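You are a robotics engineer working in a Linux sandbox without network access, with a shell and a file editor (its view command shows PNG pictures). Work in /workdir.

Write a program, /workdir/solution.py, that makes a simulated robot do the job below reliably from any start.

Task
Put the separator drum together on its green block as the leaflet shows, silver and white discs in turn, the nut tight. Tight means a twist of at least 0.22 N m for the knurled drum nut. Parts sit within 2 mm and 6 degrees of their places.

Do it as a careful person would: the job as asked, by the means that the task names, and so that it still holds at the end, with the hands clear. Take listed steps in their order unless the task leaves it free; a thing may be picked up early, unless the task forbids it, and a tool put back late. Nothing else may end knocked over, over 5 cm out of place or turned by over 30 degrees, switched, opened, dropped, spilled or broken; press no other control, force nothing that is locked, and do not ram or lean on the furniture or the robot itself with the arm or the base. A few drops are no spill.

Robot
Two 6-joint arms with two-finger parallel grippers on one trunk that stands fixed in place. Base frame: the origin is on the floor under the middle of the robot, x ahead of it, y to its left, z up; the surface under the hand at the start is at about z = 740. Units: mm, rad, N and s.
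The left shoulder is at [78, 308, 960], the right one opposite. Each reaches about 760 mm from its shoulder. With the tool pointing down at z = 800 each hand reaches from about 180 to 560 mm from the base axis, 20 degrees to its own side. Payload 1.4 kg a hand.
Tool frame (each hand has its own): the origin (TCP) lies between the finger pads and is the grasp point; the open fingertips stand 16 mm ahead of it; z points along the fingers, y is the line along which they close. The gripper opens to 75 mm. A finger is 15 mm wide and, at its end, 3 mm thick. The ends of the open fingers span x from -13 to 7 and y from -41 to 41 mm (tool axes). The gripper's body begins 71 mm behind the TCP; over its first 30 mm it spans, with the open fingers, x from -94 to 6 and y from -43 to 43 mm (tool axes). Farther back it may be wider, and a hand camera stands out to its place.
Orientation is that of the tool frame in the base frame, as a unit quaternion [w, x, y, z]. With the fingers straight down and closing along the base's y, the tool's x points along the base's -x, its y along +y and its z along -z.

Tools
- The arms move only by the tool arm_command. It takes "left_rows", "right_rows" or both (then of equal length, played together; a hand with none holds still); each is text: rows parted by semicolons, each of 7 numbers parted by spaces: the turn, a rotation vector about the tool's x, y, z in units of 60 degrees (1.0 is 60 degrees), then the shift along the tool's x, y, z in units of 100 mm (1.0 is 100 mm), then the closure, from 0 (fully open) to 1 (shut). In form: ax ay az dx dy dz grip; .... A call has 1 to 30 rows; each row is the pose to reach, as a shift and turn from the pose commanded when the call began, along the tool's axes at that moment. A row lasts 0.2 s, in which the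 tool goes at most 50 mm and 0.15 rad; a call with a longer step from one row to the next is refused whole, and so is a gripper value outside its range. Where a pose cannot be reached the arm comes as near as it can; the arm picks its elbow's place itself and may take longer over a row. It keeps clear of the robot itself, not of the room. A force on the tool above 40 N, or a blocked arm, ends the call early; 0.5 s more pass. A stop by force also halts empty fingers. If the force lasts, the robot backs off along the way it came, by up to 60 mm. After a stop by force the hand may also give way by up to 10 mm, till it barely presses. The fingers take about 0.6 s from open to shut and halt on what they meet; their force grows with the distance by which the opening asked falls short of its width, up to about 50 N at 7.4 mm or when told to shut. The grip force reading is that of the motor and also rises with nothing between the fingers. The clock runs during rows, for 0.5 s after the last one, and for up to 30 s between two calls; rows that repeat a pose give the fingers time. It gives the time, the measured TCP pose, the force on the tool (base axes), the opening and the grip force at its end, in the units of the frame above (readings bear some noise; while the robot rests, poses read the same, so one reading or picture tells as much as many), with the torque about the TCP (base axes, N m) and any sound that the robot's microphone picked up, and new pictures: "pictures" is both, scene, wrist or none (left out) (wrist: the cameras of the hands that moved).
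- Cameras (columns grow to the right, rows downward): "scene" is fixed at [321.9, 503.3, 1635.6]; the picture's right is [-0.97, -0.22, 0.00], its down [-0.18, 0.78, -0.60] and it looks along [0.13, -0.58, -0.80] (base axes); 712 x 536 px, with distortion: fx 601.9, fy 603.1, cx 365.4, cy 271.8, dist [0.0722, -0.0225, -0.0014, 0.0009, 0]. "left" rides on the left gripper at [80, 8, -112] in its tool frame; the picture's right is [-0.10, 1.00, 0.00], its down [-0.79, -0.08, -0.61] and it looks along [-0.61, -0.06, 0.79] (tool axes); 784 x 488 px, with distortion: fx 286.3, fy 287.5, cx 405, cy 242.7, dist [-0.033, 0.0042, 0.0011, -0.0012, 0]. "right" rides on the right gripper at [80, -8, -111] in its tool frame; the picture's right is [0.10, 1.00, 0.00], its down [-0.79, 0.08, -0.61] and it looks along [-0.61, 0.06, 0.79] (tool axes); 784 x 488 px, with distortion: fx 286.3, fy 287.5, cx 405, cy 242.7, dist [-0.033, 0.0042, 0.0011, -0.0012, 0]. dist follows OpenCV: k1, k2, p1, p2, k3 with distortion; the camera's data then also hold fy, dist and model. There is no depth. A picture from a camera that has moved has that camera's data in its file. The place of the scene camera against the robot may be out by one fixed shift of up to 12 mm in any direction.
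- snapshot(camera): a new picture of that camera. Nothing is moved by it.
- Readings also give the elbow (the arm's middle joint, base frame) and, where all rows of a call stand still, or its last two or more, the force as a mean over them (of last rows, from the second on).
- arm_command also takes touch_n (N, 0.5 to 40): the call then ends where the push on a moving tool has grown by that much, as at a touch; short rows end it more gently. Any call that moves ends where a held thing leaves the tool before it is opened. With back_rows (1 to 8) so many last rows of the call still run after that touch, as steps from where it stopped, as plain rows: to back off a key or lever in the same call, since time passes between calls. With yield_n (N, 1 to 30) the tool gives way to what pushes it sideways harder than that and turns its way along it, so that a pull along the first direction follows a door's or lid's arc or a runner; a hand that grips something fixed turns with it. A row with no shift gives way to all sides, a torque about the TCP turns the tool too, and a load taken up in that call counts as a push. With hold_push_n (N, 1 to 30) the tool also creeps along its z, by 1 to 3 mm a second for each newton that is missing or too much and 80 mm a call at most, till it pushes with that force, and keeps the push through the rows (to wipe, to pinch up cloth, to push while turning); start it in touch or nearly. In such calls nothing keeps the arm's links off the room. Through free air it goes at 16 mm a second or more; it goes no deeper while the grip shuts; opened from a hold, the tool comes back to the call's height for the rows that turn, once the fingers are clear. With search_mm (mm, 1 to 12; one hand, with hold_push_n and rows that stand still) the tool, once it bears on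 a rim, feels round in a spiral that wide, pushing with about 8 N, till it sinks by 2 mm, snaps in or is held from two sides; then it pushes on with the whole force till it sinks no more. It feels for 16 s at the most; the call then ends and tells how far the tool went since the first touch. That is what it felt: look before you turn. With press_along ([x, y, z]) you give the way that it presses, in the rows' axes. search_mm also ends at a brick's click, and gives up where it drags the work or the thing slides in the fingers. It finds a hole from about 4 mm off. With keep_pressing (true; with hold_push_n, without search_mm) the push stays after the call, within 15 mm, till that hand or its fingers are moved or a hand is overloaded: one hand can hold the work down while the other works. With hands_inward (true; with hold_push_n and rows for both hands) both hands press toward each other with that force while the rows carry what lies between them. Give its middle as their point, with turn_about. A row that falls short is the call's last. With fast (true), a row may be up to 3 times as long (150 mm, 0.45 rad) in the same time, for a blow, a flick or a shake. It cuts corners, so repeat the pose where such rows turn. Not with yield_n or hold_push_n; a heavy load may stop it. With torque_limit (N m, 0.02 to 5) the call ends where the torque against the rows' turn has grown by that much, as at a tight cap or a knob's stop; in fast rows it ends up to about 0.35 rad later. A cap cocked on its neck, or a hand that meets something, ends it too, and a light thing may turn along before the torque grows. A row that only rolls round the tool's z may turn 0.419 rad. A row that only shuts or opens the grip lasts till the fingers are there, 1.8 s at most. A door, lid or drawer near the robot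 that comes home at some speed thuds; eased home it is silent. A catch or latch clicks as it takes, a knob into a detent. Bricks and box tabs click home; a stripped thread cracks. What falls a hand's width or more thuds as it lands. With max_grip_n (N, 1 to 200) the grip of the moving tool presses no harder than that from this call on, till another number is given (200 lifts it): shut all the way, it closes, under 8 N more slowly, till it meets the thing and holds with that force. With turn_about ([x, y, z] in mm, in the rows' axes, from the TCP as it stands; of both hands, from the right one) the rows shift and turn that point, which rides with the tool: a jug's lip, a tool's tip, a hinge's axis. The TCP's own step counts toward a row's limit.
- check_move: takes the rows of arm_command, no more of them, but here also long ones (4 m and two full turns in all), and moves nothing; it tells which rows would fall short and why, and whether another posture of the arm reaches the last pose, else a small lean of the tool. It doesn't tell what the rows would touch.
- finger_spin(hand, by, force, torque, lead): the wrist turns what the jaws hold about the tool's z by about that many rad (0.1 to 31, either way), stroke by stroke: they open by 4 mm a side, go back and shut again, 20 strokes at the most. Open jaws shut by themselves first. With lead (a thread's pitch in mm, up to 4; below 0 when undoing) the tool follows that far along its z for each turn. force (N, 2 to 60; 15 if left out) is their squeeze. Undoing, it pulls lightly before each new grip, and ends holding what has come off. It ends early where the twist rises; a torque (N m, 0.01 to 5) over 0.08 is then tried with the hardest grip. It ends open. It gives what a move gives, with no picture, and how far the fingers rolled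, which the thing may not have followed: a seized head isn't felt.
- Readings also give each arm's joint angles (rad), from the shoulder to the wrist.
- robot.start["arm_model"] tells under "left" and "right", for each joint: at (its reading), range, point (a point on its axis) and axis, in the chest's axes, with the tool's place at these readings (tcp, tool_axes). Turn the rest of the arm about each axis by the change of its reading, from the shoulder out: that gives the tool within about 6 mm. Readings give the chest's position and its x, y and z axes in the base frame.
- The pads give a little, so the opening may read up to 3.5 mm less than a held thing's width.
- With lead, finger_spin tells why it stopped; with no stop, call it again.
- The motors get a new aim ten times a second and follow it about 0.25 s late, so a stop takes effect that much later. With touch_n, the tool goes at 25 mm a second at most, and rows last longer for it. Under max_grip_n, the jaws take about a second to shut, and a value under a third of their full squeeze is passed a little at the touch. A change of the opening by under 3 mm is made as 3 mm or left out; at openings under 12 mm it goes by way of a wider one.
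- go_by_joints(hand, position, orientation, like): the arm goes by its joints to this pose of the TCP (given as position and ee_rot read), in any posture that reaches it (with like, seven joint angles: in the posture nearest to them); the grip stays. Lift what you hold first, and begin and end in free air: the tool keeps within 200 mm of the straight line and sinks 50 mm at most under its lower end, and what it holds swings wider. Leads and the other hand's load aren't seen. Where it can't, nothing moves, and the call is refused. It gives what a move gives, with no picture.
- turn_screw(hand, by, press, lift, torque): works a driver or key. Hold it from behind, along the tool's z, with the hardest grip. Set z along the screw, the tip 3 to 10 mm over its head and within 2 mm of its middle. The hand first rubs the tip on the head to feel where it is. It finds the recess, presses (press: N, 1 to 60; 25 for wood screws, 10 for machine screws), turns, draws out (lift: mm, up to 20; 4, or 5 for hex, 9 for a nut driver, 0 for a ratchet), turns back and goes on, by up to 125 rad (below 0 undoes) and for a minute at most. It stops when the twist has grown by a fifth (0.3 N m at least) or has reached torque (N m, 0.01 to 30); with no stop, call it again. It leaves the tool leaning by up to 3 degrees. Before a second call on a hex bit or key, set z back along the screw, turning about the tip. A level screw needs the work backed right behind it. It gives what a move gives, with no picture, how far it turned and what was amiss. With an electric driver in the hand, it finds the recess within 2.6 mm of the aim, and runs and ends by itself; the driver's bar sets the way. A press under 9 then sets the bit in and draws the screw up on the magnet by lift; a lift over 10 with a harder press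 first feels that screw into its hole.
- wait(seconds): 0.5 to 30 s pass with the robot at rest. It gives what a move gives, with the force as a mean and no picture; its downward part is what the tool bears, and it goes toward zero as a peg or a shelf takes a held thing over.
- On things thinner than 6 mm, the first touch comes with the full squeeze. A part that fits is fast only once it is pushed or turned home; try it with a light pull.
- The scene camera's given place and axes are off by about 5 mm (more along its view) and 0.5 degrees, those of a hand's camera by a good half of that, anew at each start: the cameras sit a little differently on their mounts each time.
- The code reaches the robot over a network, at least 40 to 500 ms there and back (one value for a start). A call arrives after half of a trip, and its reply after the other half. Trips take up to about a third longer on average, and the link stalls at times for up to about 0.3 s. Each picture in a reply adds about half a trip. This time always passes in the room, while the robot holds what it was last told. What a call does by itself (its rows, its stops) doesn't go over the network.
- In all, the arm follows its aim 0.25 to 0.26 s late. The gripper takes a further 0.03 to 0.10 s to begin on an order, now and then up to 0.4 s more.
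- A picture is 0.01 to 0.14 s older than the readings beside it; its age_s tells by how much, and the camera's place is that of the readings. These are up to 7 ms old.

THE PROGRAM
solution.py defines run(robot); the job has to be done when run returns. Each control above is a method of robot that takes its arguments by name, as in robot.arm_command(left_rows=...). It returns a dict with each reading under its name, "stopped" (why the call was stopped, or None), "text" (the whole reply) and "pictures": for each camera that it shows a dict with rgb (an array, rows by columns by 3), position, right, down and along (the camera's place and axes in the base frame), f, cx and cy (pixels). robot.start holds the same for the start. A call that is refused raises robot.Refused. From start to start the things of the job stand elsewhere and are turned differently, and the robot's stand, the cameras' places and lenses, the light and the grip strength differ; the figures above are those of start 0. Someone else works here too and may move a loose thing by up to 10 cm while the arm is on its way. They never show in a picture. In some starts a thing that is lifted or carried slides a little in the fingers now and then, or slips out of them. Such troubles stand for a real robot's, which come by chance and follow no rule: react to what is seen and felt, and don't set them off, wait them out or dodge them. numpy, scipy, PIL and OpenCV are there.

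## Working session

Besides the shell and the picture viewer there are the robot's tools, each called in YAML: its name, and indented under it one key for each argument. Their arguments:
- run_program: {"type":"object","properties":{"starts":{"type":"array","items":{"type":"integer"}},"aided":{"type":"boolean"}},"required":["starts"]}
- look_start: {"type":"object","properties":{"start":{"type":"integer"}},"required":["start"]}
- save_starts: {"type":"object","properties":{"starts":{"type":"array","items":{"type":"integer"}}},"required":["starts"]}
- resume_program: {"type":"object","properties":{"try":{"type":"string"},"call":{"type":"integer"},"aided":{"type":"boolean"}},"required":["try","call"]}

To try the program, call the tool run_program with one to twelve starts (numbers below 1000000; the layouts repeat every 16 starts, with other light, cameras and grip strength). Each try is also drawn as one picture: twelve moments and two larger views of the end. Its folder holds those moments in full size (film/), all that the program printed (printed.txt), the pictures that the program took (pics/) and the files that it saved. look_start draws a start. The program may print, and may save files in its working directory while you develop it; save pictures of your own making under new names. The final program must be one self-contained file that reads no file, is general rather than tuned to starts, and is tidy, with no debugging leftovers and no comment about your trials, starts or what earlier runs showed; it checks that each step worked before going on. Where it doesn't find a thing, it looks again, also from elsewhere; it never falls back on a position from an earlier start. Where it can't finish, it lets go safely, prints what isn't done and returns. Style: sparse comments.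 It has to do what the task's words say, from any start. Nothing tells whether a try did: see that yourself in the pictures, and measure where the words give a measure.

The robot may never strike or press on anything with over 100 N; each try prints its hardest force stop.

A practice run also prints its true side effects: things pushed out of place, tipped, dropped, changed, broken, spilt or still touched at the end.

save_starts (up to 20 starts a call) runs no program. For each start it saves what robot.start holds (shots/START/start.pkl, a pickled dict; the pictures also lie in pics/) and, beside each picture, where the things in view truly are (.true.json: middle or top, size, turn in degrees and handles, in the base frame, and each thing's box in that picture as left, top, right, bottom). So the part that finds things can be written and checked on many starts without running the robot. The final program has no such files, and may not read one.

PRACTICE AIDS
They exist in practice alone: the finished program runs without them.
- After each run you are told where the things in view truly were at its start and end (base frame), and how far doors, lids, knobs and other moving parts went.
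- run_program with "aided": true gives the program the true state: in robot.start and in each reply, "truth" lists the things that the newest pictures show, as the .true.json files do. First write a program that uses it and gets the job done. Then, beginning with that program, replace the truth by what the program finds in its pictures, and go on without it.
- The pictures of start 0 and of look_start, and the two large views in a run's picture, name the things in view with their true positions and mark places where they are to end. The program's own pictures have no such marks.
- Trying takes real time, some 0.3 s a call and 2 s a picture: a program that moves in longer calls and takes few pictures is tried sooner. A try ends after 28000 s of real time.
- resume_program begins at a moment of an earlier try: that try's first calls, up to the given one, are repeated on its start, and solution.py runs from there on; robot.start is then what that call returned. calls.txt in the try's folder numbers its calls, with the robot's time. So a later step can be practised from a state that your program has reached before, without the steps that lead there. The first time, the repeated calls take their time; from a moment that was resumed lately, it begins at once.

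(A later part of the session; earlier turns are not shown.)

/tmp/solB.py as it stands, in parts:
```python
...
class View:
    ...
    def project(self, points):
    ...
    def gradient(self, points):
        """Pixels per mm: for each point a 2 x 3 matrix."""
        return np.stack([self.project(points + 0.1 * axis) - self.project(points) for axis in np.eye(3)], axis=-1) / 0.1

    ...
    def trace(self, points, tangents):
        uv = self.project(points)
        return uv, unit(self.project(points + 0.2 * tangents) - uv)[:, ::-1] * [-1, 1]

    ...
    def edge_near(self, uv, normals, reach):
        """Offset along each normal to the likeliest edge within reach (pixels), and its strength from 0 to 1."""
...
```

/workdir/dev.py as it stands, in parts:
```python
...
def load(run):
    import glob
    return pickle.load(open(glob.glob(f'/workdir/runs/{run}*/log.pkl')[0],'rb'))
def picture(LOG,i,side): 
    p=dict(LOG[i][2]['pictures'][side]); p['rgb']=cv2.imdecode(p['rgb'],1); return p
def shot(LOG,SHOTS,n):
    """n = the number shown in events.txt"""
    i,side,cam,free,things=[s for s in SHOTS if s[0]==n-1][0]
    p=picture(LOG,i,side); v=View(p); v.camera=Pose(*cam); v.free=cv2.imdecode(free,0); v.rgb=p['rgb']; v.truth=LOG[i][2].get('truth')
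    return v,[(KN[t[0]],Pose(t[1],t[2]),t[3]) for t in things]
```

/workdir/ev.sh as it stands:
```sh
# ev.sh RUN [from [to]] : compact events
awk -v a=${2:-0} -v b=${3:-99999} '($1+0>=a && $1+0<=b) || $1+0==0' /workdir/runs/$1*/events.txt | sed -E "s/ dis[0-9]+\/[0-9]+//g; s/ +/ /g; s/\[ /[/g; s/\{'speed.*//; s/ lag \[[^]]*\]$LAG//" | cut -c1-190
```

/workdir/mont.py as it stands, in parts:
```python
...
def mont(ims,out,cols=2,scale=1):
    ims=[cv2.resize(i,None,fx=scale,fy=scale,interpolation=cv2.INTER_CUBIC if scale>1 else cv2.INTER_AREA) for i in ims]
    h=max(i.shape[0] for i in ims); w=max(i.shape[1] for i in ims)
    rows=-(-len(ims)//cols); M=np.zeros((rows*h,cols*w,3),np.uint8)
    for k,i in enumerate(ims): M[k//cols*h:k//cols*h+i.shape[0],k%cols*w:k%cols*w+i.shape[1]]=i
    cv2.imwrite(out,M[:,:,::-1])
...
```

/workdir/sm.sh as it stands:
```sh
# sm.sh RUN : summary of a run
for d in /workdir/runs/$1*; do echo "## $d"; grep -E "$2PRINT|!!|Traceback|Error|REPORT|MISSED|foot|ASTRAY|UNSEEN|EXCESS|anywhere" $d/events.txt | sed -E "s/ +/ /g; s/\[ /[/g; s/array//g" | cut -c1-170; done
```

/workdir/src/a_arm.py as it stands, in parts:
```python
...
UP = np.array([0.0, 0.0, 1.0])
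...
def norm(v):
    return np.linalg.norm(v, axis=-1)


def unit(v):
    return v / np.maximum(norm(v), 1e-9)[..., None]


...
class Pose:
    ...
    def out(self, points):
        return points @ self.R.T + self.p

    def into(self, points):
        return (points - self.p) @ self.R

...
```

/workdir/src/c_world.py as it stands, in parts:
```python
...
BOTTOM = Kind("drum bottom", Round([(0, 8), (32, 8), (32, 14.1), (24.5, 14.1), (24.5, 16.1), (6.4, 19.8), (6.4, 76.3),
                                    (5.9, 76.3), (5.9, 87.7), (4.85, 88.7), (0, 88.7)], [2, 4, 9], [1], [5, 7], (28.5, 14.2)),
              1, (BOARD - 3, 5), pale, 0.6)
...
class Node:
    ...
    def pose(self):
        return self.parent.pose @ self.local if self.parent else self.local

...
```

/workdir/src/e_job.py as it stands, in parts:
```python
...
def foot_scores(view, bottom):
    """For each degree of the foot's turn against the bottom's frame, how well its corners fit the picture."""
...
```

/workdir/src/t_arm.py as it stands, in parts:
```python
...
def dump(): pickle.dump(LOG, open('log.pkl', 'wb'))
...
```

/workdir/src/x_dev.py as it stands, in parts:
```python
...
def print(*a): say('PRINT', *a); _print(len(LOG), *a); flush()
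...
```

run_program:
  starts: [26,27]
  aided: true

```text
start 26: the program ran to its end; ended at 931 s after 507 calls; force stops 0; side effects: none; picture: runs/031_start26/film.png
truly, at the start (base frame, mm): green drum block middle [502.0, 73.0, 752.0], turned -86.0 degrees; drum bottom middle [529.0, -55.0, 794.0], turned -120.0 degrees; rubber sealing ring middle [443.0, -210.0, 761.0], turned 0.0 degrees; disc holder middle [537.0, -210.0, 775.0], turned 0.0 degrees; silver disc middle [408.0, 298.0, 768.0], turned -9.0 degrees; white disc middle [396.0, 219.0, 768.0], turned -9.0 degrees; silver disc middle [493.0, 366.0, 768.0], turned -9.0 degrees; white disc middle [554.0, 276.0, 768.0], turned -9.0 degrees; silver disc middle [542.0, 197.0, 768.0], turned -9.0 degrees; white disc middle [469.0, 208.0, 768.0], turned -9.0 degrees; silver disc middle [420.0, 377.0, 768.0], turned -9.0 degrees; red dividing cone middle [481.0, 287.0, 773.0], turned -9.0 degrees; drum cover middle [445.0, -304.0, 774.0], turned 71.0 degrees; knurled drum nut middle [497.0, -148.0, 756.0], turned 0.0 degrees; white drying board middle [485.0, -150.0, 749.0], turned 0.0 degrees; peg board middle [481.0, 287.0, 760.0], turned -9.0 degrees
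truly, at the end (base frame, mm): green drum block middle [502.0, 73.0, 752.0], turned -86.0 degrees; drum bottom middle [502.0, 73.0, 800.0], turned -87.0 degrees; rubber sealing ring middle [502.0, 73.0, 772.0], turned 8.0 degrees; drum cover middle [503.0, 73.0, 804.0], turned 111.0 degrees; knurled drum nut middle [502.0, 73.0, 849.0], turned 21.0 degrees; peg board middle [481.0, 287.0, 760.0], turned -9.0 degrees; white drying board middle [485.0, -150.0, 749.0], turned 0.0 degrees
56 the drum is out of reach with this grip; trying again
446 the drum is out of reach with this grip; trying again
507 The drum is together and its nut is tight.

start 27: the program ran to its end; ended at 1104 s after 531 calls; force stops 0; side effects: none; picture: runs/031_start27/film.png
truly, at the start (base frame, mm): green drum block middle [511.0, -120.0, 752.0], turned 149.0 degrees; drum bottom middle [544.0, -256.0, 794.0], turned -65.0 degrees; rubber sealing ring middle [443.0, -410.0, 761.0], turned 0.0 degrees; disc holder middle [537.0, -410.0, 775.0], turned 0.0 degrees; silver disc middle [400.0, 135.0, 768.0], turned -8.0 degrees; white disc middle [389.0, 56.0, 768.0], turned -8.0 degrees; silver disc middle [484.0, 204.0, 768.0], turned -8.0 degrees; white disc middle [547.0, 115.0, 768.0], turned -8.0 degrees; silver disc middle [536.0, 35.0, 768.0], turned -8.0 degrees; white disc middle [462.0, 46.0, 768.0], turned -8.0 degrees; silver disc middle [411.0, 214.0, 768.0], turned -8.0 degrees; red dividing cone middle [473.0, 125.0, 773.0], turned -8.0 degrees; drum cover middle [358.0, -296.0, 774.0], turned 7.0 degrees; knurled drum nut middle [529.0, -342.0, 756.0], turned 148.0 degrees; noodle machine crank middle [574.0, 594.0, 927.0], turned to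 0.0 degrees (shut 0.0, open 360.0); white drying board middle [485.0, -350.0, 749.0], turned 0.0 degrees
truly, at the end (base frame, mm): green drum block middle [511.0, -120.0, 752.0], turned 149.0 degrees; drum bottom middle [511.0, -120.0, 800.0], turned -31.0 degrees; rubber sealing ring middle [511.0, -119.0, 772.0], turned 45.0 degrees; drum cover middle [512.0, -120.0, 803.0], turned 30.0 degrees; knurled drum nut middle [511.0, -120.0, 849.0], turned 173.0 degrees; white drying board middle [485.0, -350.0, 749.0], turned 0.0 degrees; noodle machine crank middle [574.0, 594.0, 927.0], turned to 0.0 degrees (shut 0.0, open 360.0); peg board middle [474.0, 125.0, 760.0], turned -8.0 degrees; noodle tray middle [560.0, 650.0, 852.0], turned 0.0 degrees
truly, parts that move: noodle machine crank turns from 0 (shut) to 360 (open) degrees: 0 at the start, 0 to 0 on the way, 0 at the end
127 the drum bottom does not go on; trying again
531 The drum is together and its nut is tight.
```

```bash
cd /workdir && sh sm.sh 031
```

```text
## /workdir/runs/031_start26
 10 ASTRAY drum bottom [0.9 -5.1 1.6 0.1 -0. 0. ]
 21 foot 60 0.41 0.37 true 61
 23 foot 59 0.67 0.47 true 60
 25 foot 64 0.50 0.38 true 61
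 40 == REPORT drum bottom seen local [-0.7 0.3 16. ] tilt 0.1 ('drum bottom', ([0., -1.]), [756.0, 845.0], 0, -87.0)
 56 PRINT the drum is out of reach with this grip; trying again
 72 ASTRAY sealing ring [0.9 -0.3 2.6 0.2 2.5 -0.2]
 85 == REPORT sealing ring seen local [-1.3 -0.6 15. ] tilt 3.1 ('rubber sealing ring', ([0., -2.]), [770.0, 778.0], 3, 9.0)
100 == REPORT sealing ring seen local [0.3 0.6 13.8] tilt 0.0 ('rubber sealing ring', ([0., 1.]), [770.0, 774.0], 0, 8.0)
135 == REPORT disc holder seen local [-0.4 -0.3 17.2] tilt 0.4 ('disc holder', ([0., 0.]), [773.0, 823.0], 0, 28.0)
170 == REPORT disc seen local [-0.1 0.4 19.3] tilt 0.2 ('silver disc', ([-1., 0.]), [776.0, 788.0], 0, -36.0)
196 == REPORT disc seen local [-0.4 0.3 23.5] tilt 0.1 ('white disc', ([-1., 0.]), [780.0, 792.0], 0, -22.0)
220 == REPORT disc seen local [0.2 0.4 27. ] tilt 0.2 ('silver disc', ([-1., 1.]), [784.0, 796.0], 0, -47.0)
242 == REPORT disc seen local [0.1 -0.2 32.1] tilt 0.3 ('white disc', ([0., 1.]), [788.0, 800.0], 0, -25.0)
266 == REPORT disc seen local [0.1 0.5 35.4] tilt 0.1 ('silver disc', ([-1., 1.]), [792.0, 804.0], 0, -45.0)
289 MISSED [0. 0. 67.3]
297 == REPORT disc seen local [-0.2 0.4 39.8] tilt 0.3 ('white disc', ([-1., 0.]), [796.0, 808.0], 0, -29.0)
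319 == REPORT disc seen local [-0.3 0.4 44. ] tilt 0.4 ('silver disc', ([0., 0.]), [800.0, 812.0], 0, -24.0)
341 == REPORT red cone seen local [-0.1 0.2 47.2] tilt 0.6 ('red dividing cone', ([-1., 1.]), [804.0, 826.0], 0, -34.0)
359 look r jump [0.5 -1. -0.6] blo43/2 rin53/1 cov63/0 UNSEEN:drum bottom
371 look r jump [-0.7 0.6 -0. ] blo44/1 rin56/0 cov63/0 UNSEEN:drum bottom
376 MISSED [0. 0. 88.7]
395 look r jump [-0.3 0.1 0. ] blo44/1 rin49/0 cov60/0 UNSEEN:drum bottom
400 MISSED [-0.9 1.2 88.7]
412 look r jump [0.2 -0.5 -0.2] blo44/1 rin55/0 cov54/7 UNSEEN:drum bottom
424 look r jump [0.2 0.2 0.7] blo43/1 rin49/0 cov53/1 UNSEEN:drum bottom
429 == REPORT drum cover seen local [0.2 -0.2 19.4] tilt 0.4 ('drum cover', ([0., 1.]), [774.0, 833.0], 1, 111.0)
446 PRINT the drum is out of reach with this grip; trying again
477 look r jump [0. -0.5 -0.4] nut76/0 cov44/0 UNSEEN:block UNSEEN:drum bottom
490 look r jump [-0.2 -0.5 -0.7] nut79/0 cov42/0 UNSEEN:block UNSEEN:drum bottom
498 == REPORT drum nut seen local [0. -0.2 86.8] tilt 0.6 ('knurled drum nut', ([0., 0.]), [843.0, 856.0], 0, 21.0)
507 == REPORT sealing ring seen local [0.2 0.4 13.9] tilt 0.0 ('rubber sealing ring', ([0., 0.]), [770.0, 775.0], 0, 8.0)
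507 == REPORT drum cover seen local [0.3 -0.6 18. ] tilt 0.3 ('drum cover', ([1., 0.]), [774.0, 833.0], 1, 111.0)
507 PRINT The drum is together and its nut is tight.
507 EXCESS blo 0.20(0.14) con -0.54(0.22) hol 0.16(0.21) rin 0.38(0.14) nut 0.33(0.23) cov -0.24(0.18) bot 0.13(0.14) dis -0.20(0.26) dis 0.29(0.30) dis -0.07(0.28) dis -
## /workdir/runs/031_start27
 7 ASTRAY drum bottom [-1.9 -3.4 0.2 0. -0. 0. ]
 18 foot 21 0.58 0.51 true 25
 20 foot 28 0.60 0.45 true 24
 22 foot 22 0.70 0.61 true 24
 47 MISSED [0. 0. 24.]
 63 MISSED [0.6 1.4 24. ]
 73 MISSED [-0.6 -1.4 24. ]
 83 MISSED [1.5 0.2 24. ]
 95 MISSED [-1.5 -0.2 24. ]
110 MISSED [0.9 -1.2 24. ]
127 MISSED [-0.9 1.2 24. ]
127 PRINT the drum bottom does not go on; trying again
132 foot 88 0.57 0.44 true 84
134 foot 85 0.71 0.41 true 84
136 foot 84 0.93 0.50 true 84
150 == REPORT drum bottom seen local [0.2 0.2 15.8] tilt 0.2 ('drum bottom', ([0., 0.]), [756.0, 845.0], 0, -32.0)
161 ASTRAY sealing ring [2.4 0.7 -1.3 -1.3 0.6 0.6]
177 == REPORT sealing ring seen local [-0.3 0.2 14.9] tilt 2.0 ('rubber sealing ring', ([0., -1.]), [770.0, 777.0], 2, 44.0)
189 == REPORT sealing ring seen local [0.3 -0.1 14.1] tilt 0.0 ('rubber sealing ring', ([-1., 1.]), [770.0, 775.0], 0, 45.0)
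215 == REPORT disc holder seen local [0. -0.1 17.5] tilt 0.7 ('disc holder', ([0., 0.]), [773.0, 823.0], 0, 34.0)
253 == REPORT disc seen local [0.4 -0.4 20. ] tilt 0.2 ('silver disc', ([0., 1.]), [776.0, 788.0], 0, -38.0)
276 == REPORT disc seen local [0.3 -0.6 24.2] tilt 0.6 ('white disc', ([0., 1.]), [780.0, 792.0], 0, -34.0)
304 == REPORT disc seen local [0.1 -0.2 28.1] tilt 0.3 ('silver disc', ([0., 0.]), [784.0, 796.0], 0, -40.0)
328 == REPORT disc seen local [0.1 0.1 31.9] tilt 0.4 ('white disc', ([0., 0.]), [788.0, 800.0], 0, -29.0)
350 == REPORT disc seen local [0.3 0.1 36.1] tilt 0.1 ('silver disc', ([0., 0.]), [792.0, 804.0], 0, -21.0)
380 == REPORT disc seen local [0.2 -0.3 40.6] tilt 0.4 ('white disc', ([1., 0.]), [796.0, 808.0], 0, -30.0)
404 == REPORT disc seen local [-0.2 -0.8 44.3] tilt 0.3 ('silver disc', ([1., 0.]), [800.0, 812.0], 0, -31.0)
429 == REPORT red cone seen local [-0.2 0.3 47.6] tilt 0.5 ('red dividing cone', ([0., 0.]), [803.0, 826.0], 0, -31.0)
469 == REPORT drum cover seen local [-0.6 -0.8 18.9] tilt 0.8 ('drum cover', ([1., 1.]), [774.0, 833.0], 1, 32.0)
496 == REPORT drum nut seen local [0.2 -0.1 86.9] tilt 0.2 ('knurled drum nut', ([0., 0.]), [843.0, 856.0], 0, 175.0)
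503 == REPORT sealing ring seen local [1.1 -0.2 14.1] tilt 0.5 ('rubber sealing ring', ([0., 1.]), [770.0, 775.0], 0, 45.0)
503 == REPORT drum cover seen local [-0.5 -0.9 18.9] tilt 0.6 ('drum cover', ([1., 1.]), [774.0, 833.0], 1, 32.0)
506 ASTRAY drum bottom [-5.7 -3.9 -0.2 -0.4 0.5 0. ]
528 ASTRAY drum cover [0.5 2.9 -1.2 0.2 0.3 0. ]
528 look r jump [3.4 -1.2 2.1] rin65/0 nut53/7 cov58/13 UNSEEN:block
531 look l jump [3. 1.7 -0.1] nut57/9 cov48/5 UNSEEN:block UNSEEN:sealing ring
531 == REPORT sealing ring UNSEEN local [-0.5 -0.8 15.4] tilt 0.6 ('rubber sealing ring', ([0., 1.]), [770.0, 774.0], 0, 45.0)
531 == REPORT drum cover seen local [-0.1 1. 17.1] tilt 0.1 ('drum cover', ([1., 0.]), [774.0, 832.0], 0, 30.0)
531 PRINT The drum is together and its nut is tight.
531 EXCESS blo -0.03(0.13) con -0.43(0.19) hol 0.06(0.19) rin 0.31(0.14) nut 0.24(0.27) cov 0.21(0.23) bot 0.08(0.14) dis -0.17(0.17) dis -0.30(0.17) dis 0.14(0.23) dis 0
```

View /workdir/runs/031_start26/film.png

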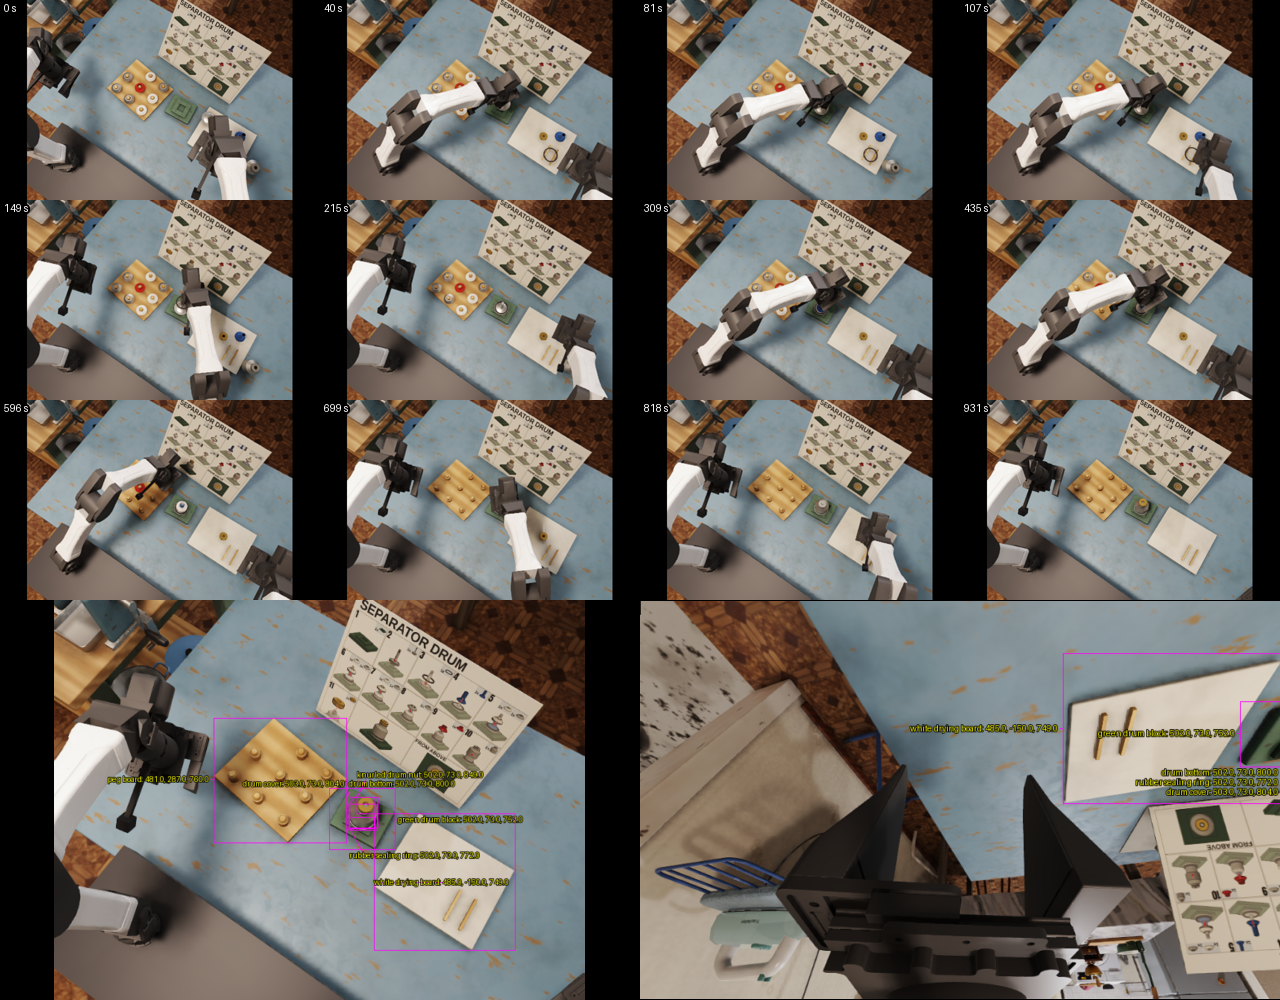

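```bash
cd /workdir && sh ev.sh 031_start27 0 152
```

```text
 1 STEP fit_bottom []
 1 CHECKPOINT call 0 real 0
 2 move r t4 [394.7 -270.2 919.6] d [116.3 -86.5 -100.6] err [1. 0.3 -0.9 0.1 0. 0.1]
 3 look r jump [-0.1 -0. -0.1] 
 3 found block [508.4 -115.5 740. ] tilt 0 0.64 (array([-2.6, 4.4, -0.1]), 0)
 3 found disc holder [546.4 -405. 750.3] tilt 0 0.80 (array([9.4, 5. , 0.5]), 0)
 3 found sealing ring [453.3 -409.4 759.3] tilt 0 0.59 (array([10.3, 0.6, 0.6]), 0)
 3 found drum nut [536.1 -337.9 750.3] tilt 0 0.60 (array([7.1, 4.1, 0.8]), 0)
 3 found drum bottom [548.4 -251.3 749.7] tilt 0 0.50 (array([4.4, 4.7, 0. ]), 0)
 3 found disc [453.5 50.2 762.3] tilt 0 0.57 (array([-8.5, 4.2, 0.3]), 0)
 3 found disc [527.9 43.1 762.3] tilt 0 0.48 (array([-8.1, 8.1, 0.3]), 0)
 3 PLAN drum bottom [548.3 -251.2 749.9] right swing 0 pitch 30 [] drum bottom
 4 move r t10 [399.7 -273.6 918.1] d [0. 0. 0.] err [-0.1 -0.3 -0.6 -0. 0.1 -0. ]
 5 grip r [55] 55.1 0.2 shift [-0.1 -0. -1.6]
 6 move r t15 [540.6 -252.1 866.1] d [141.1 21.9 -49.8] err [-0.8 0.1 -1.3 -0.1 0.2 0.2]
 7 ASTRAY drum bottom [-1.9 -3.4 0.2 0. -0. 0. ]
 7 look r jump [-2.5 5.8 -0.7] blo61/1 hol73/1 nut59/0 bot54/7
 8 move r t19 [538.7 -255.5 813.6] d [1.3 -9.4 -50.5] err [-0.3 -0.4 1. -0.1 -0.1 -0.3]
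 9 look r jump [-0. 0.8 -0.4] blo63/1 hol78/4 nut58/0 bot57/0
 10 move r t23 [538.8 -255.6 801.1] d [0.4 -0.5 -13.1] err [-0.7 0.1 1.2 -0. 0. -0.3]
 10 dip True 1.2 -> 1.2 [0. 0. 0.]
 11 grip r [0 200] 11.9 51.9 shift [-0.2 -0.2 -1.5]
 12 move r t27 [537.9 -255.7 830.8] d [0. 0. 30.] err [-0.3 -0.3 -2.5 -0. 0.1 -0. ]
 13 look r jump [0.1 0.4 0.2] blo63/0 hol78/1 nut58/0 bot60/0
 13 held drum bottom seen60 local [18.3 0.3 48.3] at [545.7 -254.4 777.5] tilt 0.2 open 11.9 true tilt 0 err [1.4 -0.2 -0.2]
 14 move r t34 [504.8 -121.7 876.1] d [-32.9 133.8 47.6] err [-1.5 0.1 -2.2 0. 0.1 -0.2]
 15 look r jump [-0.2 0.4 1.6] blo61/2 bot53/0
 15 held drum bottom seen53 local [18.3 0.4 48.3] at [510.5 -118. 824.4] tilt 0.2 open 11.9 true tilt 0 err [0.6 -0.4 -0.2]
 16 move r t37 [505.5 -120.9 876. ] d [2.4 0.4 0.6] err [0.1 0.1 1. 0. -0.4 0. ]
 17 move l t44 [427.1 -38.6 838.3] d [129.5 -448.9 -155. ] err [-1.5 0.7 -3.5 0.3 -0. -0.2]
 18 look l jump [0.4 -1.5 3.9] blo57/3 rin55/1 bot49/3
 18 held drum bottom seen49 local [18.2 0.4 48.9] at [514.6 -117.3 824.5] tilt 0.1 open 11.9 true tilt 1 err [1.7 -0.9 0. ]
 18 foot 21 0.58 0.51 true 25
 19 move r t47 [506. -123. 876.4] d [-0.7 -2.3 0.5] err [2.4 0. 2.1 0. -0.6 -0.2]
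 20 look l jump [-0.9 -0. -0.6] blo54/1 rin57/0 bot53/2
 20 held drum bottom seen53 local [18.3 0.4 48.6] at [515.6 -118.4 826.9] tilt 0.2 open 11.9 true tilt 1 err [1.7 -1.2 0.4]
 20 foot 28 0.60 0.45 true 24
 21 move r t51 [507.5 -124.5 876.2] d [-1. -0.9 -1.9] err [0.3 -0.2 1.2 -0.2 -0.2 -0.3]
 22 look l jump [-0.3 -0. -0.5] blo55/0 rin55/0 bot51/1
 22 held drum bottom seen51 local [18.3 0.5 48.5] at [513. -118.5 825.6] tilt 0.2 open 11.9 true tilt 1 err [2.4 -2.4 0.1]
 22 foot 22 0.70 0.61 true 24
 23 move l t58 [307.5 389.1 945.3] d [-117.3 428.5 107.6] err [-0.8 -0. -1. 0.3 0.1 -0. ]
 24 move r t60 [505.8 -122.3 841. ] d [-2. 2.9 -35.8] err [-0.1 1.1 0. 0.2 0.1 0.1]
 25 look r jump [-0.7 0.9 -0.8] blo46/2 bot54/2
 25 held drum bottom seen54 local [18.3 0.5 48.4] at [511.6 -115.1 789.2] tilt 0.3 open 11.9 true tilt 1 err [0.7 0. -0.3]
 26 move r t64 [508.3 -121.6 819.9] d [3.3 -1.3 -20.3] err [0.8 -0.4 0.5 0.1 -0.1 -0.2]
 30 trim 0.92 -> 0.43 in 4
 31 look r jump [-0.6 0.1 0.3] blo47/2 bot58/0
 31 held drum bottom seen58 local [18.3 0.5 48.4] at [513.9 -116.2 769.5] tilt 0.3 open 11.9 true tilt 0 err [0.2 -1. -0. ]
 34 trim 1.25 -> 0.19 in 3
 35 look r jump [0.5 -0.7 0.2] blo46/5 bot57/0
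 35 held drum bottom seen57 local [18.3 0.5 48.4] at [515.6 -117.3 770. ] tilt 0.2 open 11.9 true tilt 1 err [0.7 -0.9 0.5]
 38 trim 0.90 -> 0.31 in 3
 39 look r jump [-0.5 0.9 0.3] blo46/8 bot58/0
 39 held drum bottom seen58 local [18.3 0.5 48.4] at [514.7 -115.6 770.4] tilt 0.3 open 11.9 true tilt 0 err [0.9 -0.4 -0.1]
 41 trim 1.08 -> 0.40 in 2
 42 look r jump [0.3 -0.6 0. ] blo46/3 bot58/0
 42 held drum bottom seen58 local [18.3 0.5 48.4] at [515.3 -116.9 770.2] tilt 0.2 open 11.9 true tilt 0 err [0.4 -0.6 -0.3]
 46 dip False 11.4 -> 3.6 [-2.7 -1. -7.7]
 47 shake [0.4 0.1 -0. ]
 47 MISSED [0. 0. 24.]
 48 move r t94 [507.2 -122.7 819.9] d [-0. -0.1 6.3] err [0.6 -0.2 -2.3 -0.1 0.2 -0.1]
 50 trim 1.55 -> 0.10 in 2
 51 look r jump [-0.5 0.8 0.1] blo48/1 bot59/0
 51 held drum bottom seen59 local [18.4 0.6 48.4] at [511.8 -117.3 766. ] tilt 0.6 open 11.9 true tilt 0 err [0.4 -0.9 0.5]
 57 trim 1.01 -> 0.44 in 6
 58 look r jump [0.4 -0.5 0.1] blo47/1 bot60/0
 58 held drum bottom seen60 local [18.4 0.6 48.3] at [512.5 -118.5 766.1] tilt 0.5 open 11.9 true tilt 1 err [0. -0.8 -0.4]
 62 dip False 7.2 -> 4.8 [-0.9 -0.4 -2.4]
 63 shake [0.3 0.3 -0. ]
 63 MISSED [0.6 1.4 24. ]
 64 move r t117 [509.8 -120.9 819.9] d [3.5 2.4 5.2] err [0.5 -0.1 -1. 0. 0.1 0.1]
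 65 trim 1.04 -> 0.45 in 1
 66 look r jump [-0.1 -0.1 0.1] blo46/0 bot58/0
 66 held drum bottom seen58 local [18.4 0.5 48.3] at [515.1 -116.5 767.6] tilt 0.4 open 11.9 true tilt 0 err [0.6 -1. 0.1]
 67 trim 0.61 -> 0.35 in 1
 68 look r jump [-0. 0. 0.1] blo47/0 bot59/0
 68 held drum bottom seen59 local [18.4 0.5 48.3] at [515.7 -116.3 767.9] tilt 0.2 open 11.9 true tilt 0 err [0.2 -0.8 0.4]
 72 dip False 9.0 -> 4.9 [-1.3 -0.5 -4.1]
 73 shake [0.2 0.1 -0. ]
 73 MISSED [-0.6 -1.4 24. ]
 74 move r t133 [507.1 -121.3 819.9] d [-1.9 0.3 5. ] err [-1. -0.5 -1.8 0.1 0.2 -0.1]
 77 trim 0.47 -> 0.33 in 3
 78 look r jump [-0.5 0.3 -0.2] blo47/0 bot59/0
 78 held drum bottom seen59 local [18.4 0.5 48.2] at [512.3 -116.2 767.1] tilt 0.2 open 11.9 true tilt 0 err [0.6 -0.8 0.6]
 82 dip False 8.2 -> 4.4 [-1.4 -0.5 -3.9]
 83 shake [0.2 0.3 0. ]
 83 MISSED [1.5 0.2 24. ]
 84 move r t150 [509.9 -122.4 819.9] d [4.5 -1. 5.5] err [2.1 -0.5 0.8 0.1 -0.3 0.1]
 87 trim 2.38 -> 0.41 in 3
 88 look r jump [0.2 -0.1 0.4] blo44/0 bot58/0
 88 held drum bottom seen58 local [18.4 0.6 48.2] at [516.8 -117.7 769.6] tilt 0.2 open 11.9 true tilt 0 err [0.2 -1.3 0.1]
 89 trim 0.63 -> 0.41 in 1
 90 look r jump [-0.2 -0. -0.1] blo44/0 bot57/0
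 90 held drum bottom seen57 local [18.5 0.6 48.2] at [516.4 -117.5 769.5] tilt 0.2 open 11.9 true tilt 0 err [0.8 -1.2 0. ]
 94 dip False 10.7 -> 5.1 [-1.6 -0.6 -5.6]
 95 shake [0.2 0.1 0. ]
 95 MISSED [-1.5 -0.2 24. ]
 96 move r t168 [508.3 -120.4 819.9] d [-1.4 2.6 4.8] err [-0.8 0.7 -3.4 -0.1 0.3 0.1]
 98 trim 1.26 -> 0.44 in 2
 99 look r jump [0. -0.5 -0.3] blo48/1 bot61/0
 99 held drum bottom seen61 local [18.4 0.6 48.2] at [513. -116.2 764.6] tilt 0.5 open 11.9 true tilt 1 err [0.5 -0.3 0.1]
100 move r t173 [508.4 -120.5 819.9] d [1.2 0.4 4.2] err [1.2 0.2 -1. -0.2 0.2 -0.1]
104 trim 1.73 -> 0.18 in 4
105 look r jump [0.2 -0. 0.4] blo47/0 bot58/0
105 held drum bottom seen58 local [18.4 0.6 48.2] at [514. -115.6 767.8] tilt 0.5 open 11.9 true tilt 0 err [0.6 -0.9 0.3]
109 dip False 9.0 -> 5.4 [-1.3 -0.5 -3.6]
110 shake [0.5 -0.1 -0.1]
110 MISSED [0.9 -1.2 24. ]
111 move r t190 [508.7 -123.5 819.9] d [0.9 -2.4 4.5] err [-1.4 0. -1.9 -0.1 0.5 -0.2]
116 trim 1.13 -> 0.44 in 5
117 look r jump [-0.2 -0.2 0.2] blo47/6 bot58/0
117 held drum bottom seen58 local [18.5 0.6 48.2] at [513.8 -119.4 767.1] tilt 0.5 open 11.9 true tilt 0 err [-0.2 -1.1 0.7]
121 trim 1.12 -> 0.31 in 4
122 look r jump [-0.2 -0.2 0.1] blo46/3 bot59/0
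122 held drum bottom seen59 local [18.5 0.6 48.2] at [515. -119.2 767.9] tilt 0.3 open 11.9 true tilt 0 err [-0.3 -0.8 0.4]
126 dip False 9.1 -> 5.6 [-0.8 -0.4 -3.5]
127 shake [0.3 0.1 -0. ]
127 MISSED [-0.9 1.2 24. ]
127 PRINT the drum bottom does not go on; trying again
128 move r t218 [506.1 -121.8 875.8] d [-2.6 2.3 60.4] err [-1.3 0.2 -3.3 0. 0.5 -0. ]
129 look r jump [0. 1.2 1.4] blo60/1 bot53/0
129 held drum bottom seen53 local [18.5 0.6 48.1] at [511.8 -116.9 823. ] tilt 0.4 open 11.9 true tilt 0 err [-0.4 -0.5 0.5]
130 move r t221 [506.2 -120.8 875.8] d [1.3 -0.4 1.8] err [0.4 1.3 1. 0.4 0.1 0.1]
131 move l t227 [427.6 -38.7 838.2] d [117.8 -431.3 -109.5] err [-2.9 2.2 -2.8 0.2 0.2 -0.1]
132 look l jump [0.1 -0.1 -0.1] blo57/2 rin55/0 bot54/5
132 held drum bottom seen54 local [18.3 0.6 48.7] at [514.1 -115.8 824. ] tilt 0.5 open 11.9 true tilt 0 err [0.2 -0.5 0.6]
132 foot 88 0.57 0.44 true 84
133 move r t231 [506.8 -122.9 876.2] d [0. -3.5 0.8] err [3.8 -0.3 2.8 -0. -0.6 -0.3]
134 look l jump [-0.5 0.1 -0.6] blo56/1 bot49/1
134 held drum bottom seen49 local [18.3 0.7 48.7] at [517.6 -118.4 827.3] tilt 0.4 open 11.9 true tilt 1 err [1.2 -1.1 -0.2]
134 foot 85 0.71 0.41 true 84
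135 move r t234 [508.3 -124.3 876.2] d [-2.4 -0.7 -2.4] err [1.6 -0.8 1.1 -0.1 -0.2 -0.2]
136 look l jump [-0.3 0.1 -0.6] blo55/1 rin54/0 bot54/2
136 held drum bottom seen54 local [18.4 0.6 48.6] at [515.2 -119. 825.5] tilt 0.1 open 11.9 true tilt 1 err [1.3 -1.6 0. ]
136 foot 84 0.93 0.50 true 84
137 move l t242 [307.5 389.1 945.3] d [-116.6 425.6 111.2] err [-1.1 -0.7 -0.5 -0.2 0.1 -0.2]
138 move r t244 [506.7 -123.1 841.1] d [-3.4 2.4 -35.7] err [0.1 -0.2 1.7 0.1 0. 0.2]
139 look r jump [-0.4 0.6 -0.4] blo46/1 bot53/2
139 held drum bottom seen53 local [18.4 0.6 48.5] at [512.7 -117.3 791.2] tilt 0.3 open 11.9 true tilt 1 err [0.4 -0.6 -0.3]
140 move r t247 [509. -122.5 820. ] d [2.6 0.2 -22.4] err [0.1 -0. -0.3 0.1 -0.3 -0.1]
143 trim 0.63 -> 0.17 in 3
144 look r jump [0.1 -0.1 0.1] blo44/0 bot61/0
144 held drum bottom seen61 local [18.4 0.6 48.4] at [514.8 -117.4 768.6] tilt 0.3 open 11.9 true tilt 1 err [0.6 -0.7 0.1]
146 dip True 9.8 -> -0.6 [-2.4 -1. -10.4]
147 move r t257 [507.1 -123.2 806.4] d [0.1 0.3 -3.1] err [-0. -0.5 0.4 0.1 0.1 -0.3]
148 grip r [20.1] 20.2 0.0 shift [0.7 0.2 0.2]
149 move r t262 [507.7 -123.5 884.4] d [0. 0. 77.5] err [0.8 -1.3 0. 0. 0.2 -0.2]
150 look r jump [-0.1 0.4 0.2] blo49/1 bot62/0
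150 == REPORT drum bottom seen local [0.2 0.2 15.8] tilt 0.2 ('drum bottom', array([0., 0.]), [756.0, 845.0], 0, -32.0)
150 STEP fit_ring []
150 CHECKPOINT call 149 real 422
150 PLAN sealing ring [446.4 -408.5 759.6] right swing 0 pitch 25 [] rubber sealing ring
151 move r t265 [508.4 -124.4 884.7] d [0. 0. 0.] err [1.3 0.4 2.2 0.1 -0.2 -0. ]
152 grip r [16] 15.8 0.1 shift [0.2 -0.3 0.3]
 6.1 6.7 4.7 4.8 3.5 6.2 6.3 6.6 4.8] silver disc
```

```bash
cd /workdir && cat show.py && cat dev.py | head -60 && ls runs
```

```text
from dev import *
# show.py run kind half scale overlay n1 n2 ...
run,kind,half,scale,over=sys.argv[1],sys.argv[2],int(sys.argv[3]),float(sys.argv[4]),int(sys.argv[5]); L,S=load(run); ims=[]
for n in sys.argv[6:]:
    v,T=shot(L,S,int(n)); items=[(k.shape,p) for k,p,_ in T]
    for o in ([0,1] if over==2 else [over]):
        im=draw(v,items,scale) if o else cv2.resize(v.rgb,None,fx=scale,fy=scale,interpolation=cv2.INTER_CUBIC)
        if kind!='all':
            k,p,_=[t for t in T if kind in t[0].name][0]; c=v.project(p.out(UP*k.shape.height*.5)); c=np.clip(c,half,[784-half,488-half])
            x0,y0=((c-half)*scale).astype(int); im=im[y0:y0+int(2*half*scale),x0:x0+int(2*half*scale)][::-1,::-1].copy()
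        else: im=im[:int(360*scale)].copy()
        cv2.putText(im,n,(5,18),0,.6,(255,255,0),2); ims.append(im)
mont(ims,'v/a.png',cols=max(1,min(len(ims),1600//ims[0].shape[1])))
import pickle,json,time,sys,os
exec(''.join(open('/workdir/src/'+f).read() for f in ('a_arm.py','b_vision.py','c_world.py','d_hand.py','e_job.py') if os.path.exists('/workdir/src/'+f)))
from mont import mont
np.set_printoptions(precision=2,suppress=True,linewidth=200)
NAMES={'green drum block':BLOCK,'drum bottom':BOTTOM,'rubber sealing ring':RING,'disc holder':HOLDER,'silver disc':DISC,'white disc':DISC,'red dividing cone':CONE,'drum cover':COVER,'knurled drum nut':NUT}
def draw(v,items,scale=1,col=(255,0,255)):
    im=np.clip(v.smooth,0,255).astype(np.uint8); im[v.free==0]=im[v.free==0]//2+np.array([40,0,0],np.uint8)
    im=cv2.resize(im,None,fx=scale,fy=scale,interpolation=cv2.INTER_CUBIC)
    for i,(sh,po) in enumerate(items):
        P,_,_=v.outline(sh,po,items[:i]+items[i+1:])
        for u in v.project(po.out(P)): cv2.circle(im,tuple(np.round((u+.5)*scale-.5).astype(int)),1 if scale>2 else 0,col,-1)
    return im
def err(thing,truth):
    c=thing.pose.out(UP*thing.shape.height/2); ts=[t for t in truth if NAMES.get(t['name']) is thing.kind]
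    if not ts: return None,None
    t=min(ts,key=lambda t:norm(c-t['centre'])); return c-t['centre'],t
class Fake:
    def __init__(s,start): s.start=start
KN={k.name:k for k in KINDS}
def load(run):
    import glob
    return pickle.load(open(glob.glob(f'/workdir/runs/{run}*/log.pkl')[0],'rb'))
def picture(LOG,i,side): 
    p=dict(LOG[i][2]['pictures'][side]); p['rgb']=cv2.imdecode(p['rgb'],1); return p
def shot(LOG,SHOTS,n):
    """n = the number shown in events.txt"""
    i,side,cam,free,things=[s for s in SHOTS if s[0]==n-1][0]
    p=picture(LOG,i,side); v=View(p); v.camera=Pose(*cam); v.free=cv2.imdecode(free,0); v.rgb=p['rgb']; v.truth=LOG[i][2].get('truth')
    return v,[(KN[t[0]],Pose(t[1],t[2]),t[3]) for t in things]
002_start0
003_start0
004_start0
004_start1
004_start7
005_start0
005_start10
005_start4
006_start0
007_start0
008_start3
009_start3
010_start0
011_start0
012_start0
013_start0
014_start0
014_start3
014_start6
015_start0
016_start0
017_start0
018_start0
019_start0
020_start0
021_start0
022_start0
023_start0
024_start0
025_start0
026_start0
027_start0
028_start1
029_start6
030_start1
031_start26
031_start27
```

```bash
cd /workdir && cat > t14.py <<'E'
from dev import *
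# foot crops
ims=[]
for run,ns in (('031_start27',(18,20,22,132,134,136)),('031_start26',(21,23,25))):
    L,S=load(run)
    for n in ns:
        v,T=shot(L,S,n); p=[t for t in T if t[0] is BOTTOM][0][1]
        c=v.project(p.out(UP*6)); h=(70,35); sc=3.6
        x0,y0=int(c[0]-h[0]),int(c[1]-h[1]); im=cv2.resize(v.rgb[y0:y0+2*h[1],x0:x0+2*h[0]],None,fx=sc,fy=sc,interpolation=cv2.INTER_CUBIC)[::-1,::-1].copy()
        im=(255*(im/255.)**.7).astype(np.uint8)
        cv2.putText(im,str(n),(5,18),0,.6,(255,255,0),2); ims.append(im)
        print(n,p.into(v.camera.p))
mont(ims,'v/a.png',cols=3)
E
OMP_NUM_THREADS=1 timeout 100 python3 t14.py
```

```text
18 [-121.16  221.28   25.38]
20 [-63.71 246.19  23.42]
22 [  2.48 252.87  23.62]
132 [ -5.51 253.67  23.16]
134 [ 59.46 251.17  22.27]
136 [123.46 225.62  22.4 ]
21 [-215.76 -138.18   26.65]
23 [-173.74 -191.     26.95]
25 [-116.85 -229.1    27.68]
```

View /workdir/v/a.png

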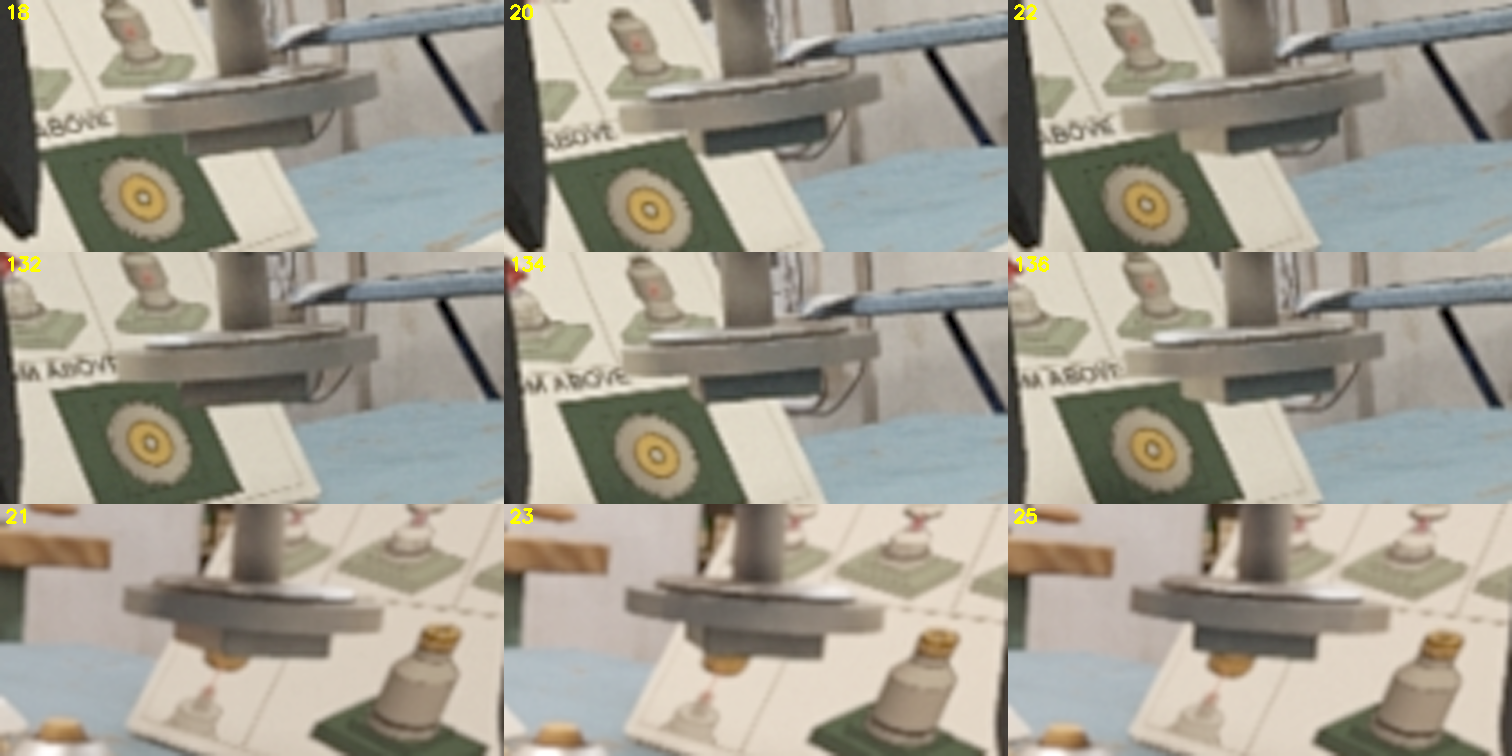

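```bash
cd /workdir && cat > t15.py <<'E'
from dev import *
import re,glob
data=[]
for run in ('028_start1','029_start6','030_start1','031_start26','031_start27'):
    L,S=load(run); grp=[]; last=-9
    for l in open(f'runs/{run}/events.txt'):
        m=re.match(r'\s*(\d+) foot (\d+) .*true (\d+)',l)
        if m:
            n=int(m[1])
            if n-last>3: grp=[]; data.append((run,grp))
            last=n
            v,T=shot(L,S,n); p=[t for t in T if t[0] is BOTTOM][0][1]
            tt=[t for t in v.truth if t['name']=='drum bottom']
            pic=picture(L,n-1,[s for s in S if s[0]==n-1][0][1])
            grp.append((n,pic,(v.camera.R,v.camera.p),v.free,(p.R,p.p),int(m[3]),int(m[2])))
    del L,S
pickle.dump(data,open('foot.pkl','wb'))
print([(r,len(g)) for r,g in data])
E
OMP_NUM_THREADS=1 timeout 300 python3 t15.py
cat > t16.py <<'E'
from dev import *
data=pickle.load(open('foot.pkl','rb'))
class B: pass
def view(e):
    v=View(e[1]); v.camera=Pose(*e[2]); v.free=e[3]; return v
def plate_shift(v,pose):
    across=unit(np.cross(UP,pose.p-v.camera.p)); out=[]
    for s in (-1,1):
        d=norm((pose.p-v.camera.p)[:2]); a=np.arcsin(32/d)
        way=s*across*np.cos(a)-unit((pose.p-v.camera.p)*[1,1,0])*np.sin(a)
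        pts=np.array([pose.out(UP*z)+32*way for z in (9.5,10.5,11.5,12.5)])
        uv,nn=v.trace(pts,np.tile(pose.R[:,2],(4,1))); off,st=v.edge_near(uv,nn,3)
        g=np.einsum('ni,nij,j->n',nn,v.gradient(pts),across)
        out.append((np.median(off/g),st.mean()))
    return out
for run,grp in data:
    tot=0
    for e in grp:
        v=view(e); b=B(); b.shape=BOTTOM.shape; b.pose=Pose(*e[4]); b.seen=None
        s=foot_scores(v,b); tot=tot+s
        print(run,e[0],'true',e[5],'logged',e[6],'now',s.argmax(),'%.2f'%s.max(),'plate',np.array(plate_shift(v,b.pose)).ravel())
    print('   sum',tot.argmax(),'true',[e[5] for e in grp])
E
OMP_NUM_THREADS=1 timeout 300 python3 t16.py
```

```text
[('028_start1', 5), ('028_start1', 3), ('028_start1', 3), ('028_start1', 3), ('028_start1', 3), ('028_start1', 3), ('028_start1', 3), ('028_start1', 3), ('029_start6', 3), ('030_start1', 4), ('031_start26', 3), ('031_start27', 3), ('031_start27', 3)]
028_start1 18 true 45 logged 49 now 48 0.44 plate [-0.51  0.72 -1.32  0.55]
028_start1 20 true 45 logged 43 now 43 0.55 plate [0.72 0.77 0.1  0.63]
028_start1 22 true 45 logged 44 now 43 0.68 plate [ 0.16  0.78 -0.03  0.7 ]
028_start1 24 true 45 logged 45 now 44 0.87 plate [0.13 0.77 0.02 0.58]
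028_start1 26 true 45 logged 45 now 45 0.71 plate [-0.2   0.79  0.09  0.54]
   sum 44 true [45, 45, 45, 45, 45]
028_start1 43 true 1 logged 2 now 1 0.87 plate [ 0.15  0.77 -0.17  0.65]
028_start1 45 true 1 logged 2 now 1 0.75 plate [-0.27  0.76 -0.26  0.68]
028_start1 47 true 1 logged 0 now 0 0.69 plate [0.18 0.73 0.22 0.69]
   sum 1 true [1, 1, 1]
028_start1 71 true 89 logged 1 now 0 0.78 plate [-0.04  0.76 -0.18  0.67]
028_start1 73 true 89 logged 0 now 89 0.84 plate [0.49 0.76 0.09 0.66]
028_start1 75 true 89 logged 87 now 86 0.68 plate [0.27 0.77 0.44 0.61]
   sum 89 true [89, 89, 89]
028_start1 100 true 0 logged 0 now 89 0.86 plate [0.12 0.8  0.27 0.67]
028_start1 102 true 0 logged 89 now 89 0.86 plate [0.17 0.73 0.27 0.67]
028_start1 104 true 1 logged 89 now 88 0.63 plate [0.21 0.75 0.6  0.69]
   sum 89 true [0, 0, 1]
028_start1 122 true 1 logged 2 now 1 0.86 plate [ 0.39  0.75 -0.06  0.59]
028_start1 124 true 1 logged 0 now 0 0.79 plate [0.32 0.78 0.33 0.67]
028_start1 126 true 0 logged 0 now 89 0.69 plate [-0.06  0.76  0.36  0.67]
   sum 0 true [1, 1, 0]
028_start1 145 true 90 logged 0 now 0 0.80 plate [-0.49  0.8  -0.12  0.67]
028_start1 147 true 90 logged 16 now 88 0.65 plate [0.19 0.79 0.53 0.69]
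028_start1 149 true 90 logged 88 now 88 0.75 plate [0.26 0.76 0.35 0.63]
   sum 89 true [90, 90, 90]
028_start1 170 true 1 logged 2 now 1 0.80 plate [-0.5   0.78 -0.32  0.66]
028_start1 172 true 1 logged 1 now 0 0.84 plate [0.07 0.72 0.24 0.7 ]
028_start1 174 true 1 logged 89 now 88 0.70 plate [0.36 0.73 0.42 0.62]
   sum 0 true [1, 1, 1]
028_start1 213 true 1 logged 1 now 1 0.66 plate [-0.1   0.74 -0.43  0.67]
028_start1 215 true 90 logged 0 now 89 0.70 plate [0.17 0.78 0.14 0.68]
028_start1 217 true 1 logged 0 now 89 0.65 plate [-0.19  0.77  0.14  0.7 ]
   sum 89 true [1, 90, 1]
029_start6 26 true 2 logged 0 now 89 0.73 plate [-0.61  0.63  0.33  0.75]
029_start6 28 true 2 logged 4 now 4 0.65 plate [-0.15  0.72 -0.01  0.75]
029_start6 30 true 2 logged 2 now 1 0.63 plate [0.12 0.74 0.16 0.73]
   sum 89 true [2, 2, 2]
030_start1 18 true 45 logged 40 now 42 0.68 plate [0.17 0.77 0.7  0.6 ]
030_start1 20 true 45 logged 43 now 43 0.65 plate [0.23 0.75 0.42 0.49]
030_start1 22 true 44 logged 43 now 42 0.69 plate [0.25 0.75 0.49 0.58]
030_start1 24 true 45 logged 43 now 43 0.71 plate [-0.18  0.75  0.46  0.59]
   sum 43 true [45, 45, 44, 45]
031_start26 21 true 61 logged 60 now 60 0.74 plate [-0.51  0.77  0.02  0.79]
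031_start26 23 true 60 logged 59 now 60 0.71 plate [-0.68  0.77  0.25  0.82]
031_start26 25 true 61 logged 64 now 62 0.55 plate [-0.59  0.8   0.03  0.83]
   sum 60 true [61, 60, 61]
031_start27 18 true 25 logged 21 now 21 0.61 plate [-0.41  0.76 -0.24  0.71]
031_start27 20 true 24 logged 28 now 28 0.59 plate [-0.29  0.79  0.3   0.73]
031_start27 22 true 24 logged 22 now 22 0.71 plate [0.08 0.76 0.62 0.75]
   sum 28 true [25, 24, 24]
031_start27 132 true 84 logged 88 now 88 0.58 plate [-0.15  0.8   0.87  0.68]
031_start27 134 true 84 logged 85 now 85 0.70 plate [-0.29  0.81 -0.27  0.61]
031_start27 136 true 84 logged 84 now 84 0.94 plate [-0.41  0.8  -0.33  0.66]
   sum 85 true [84, 84, 84]
```

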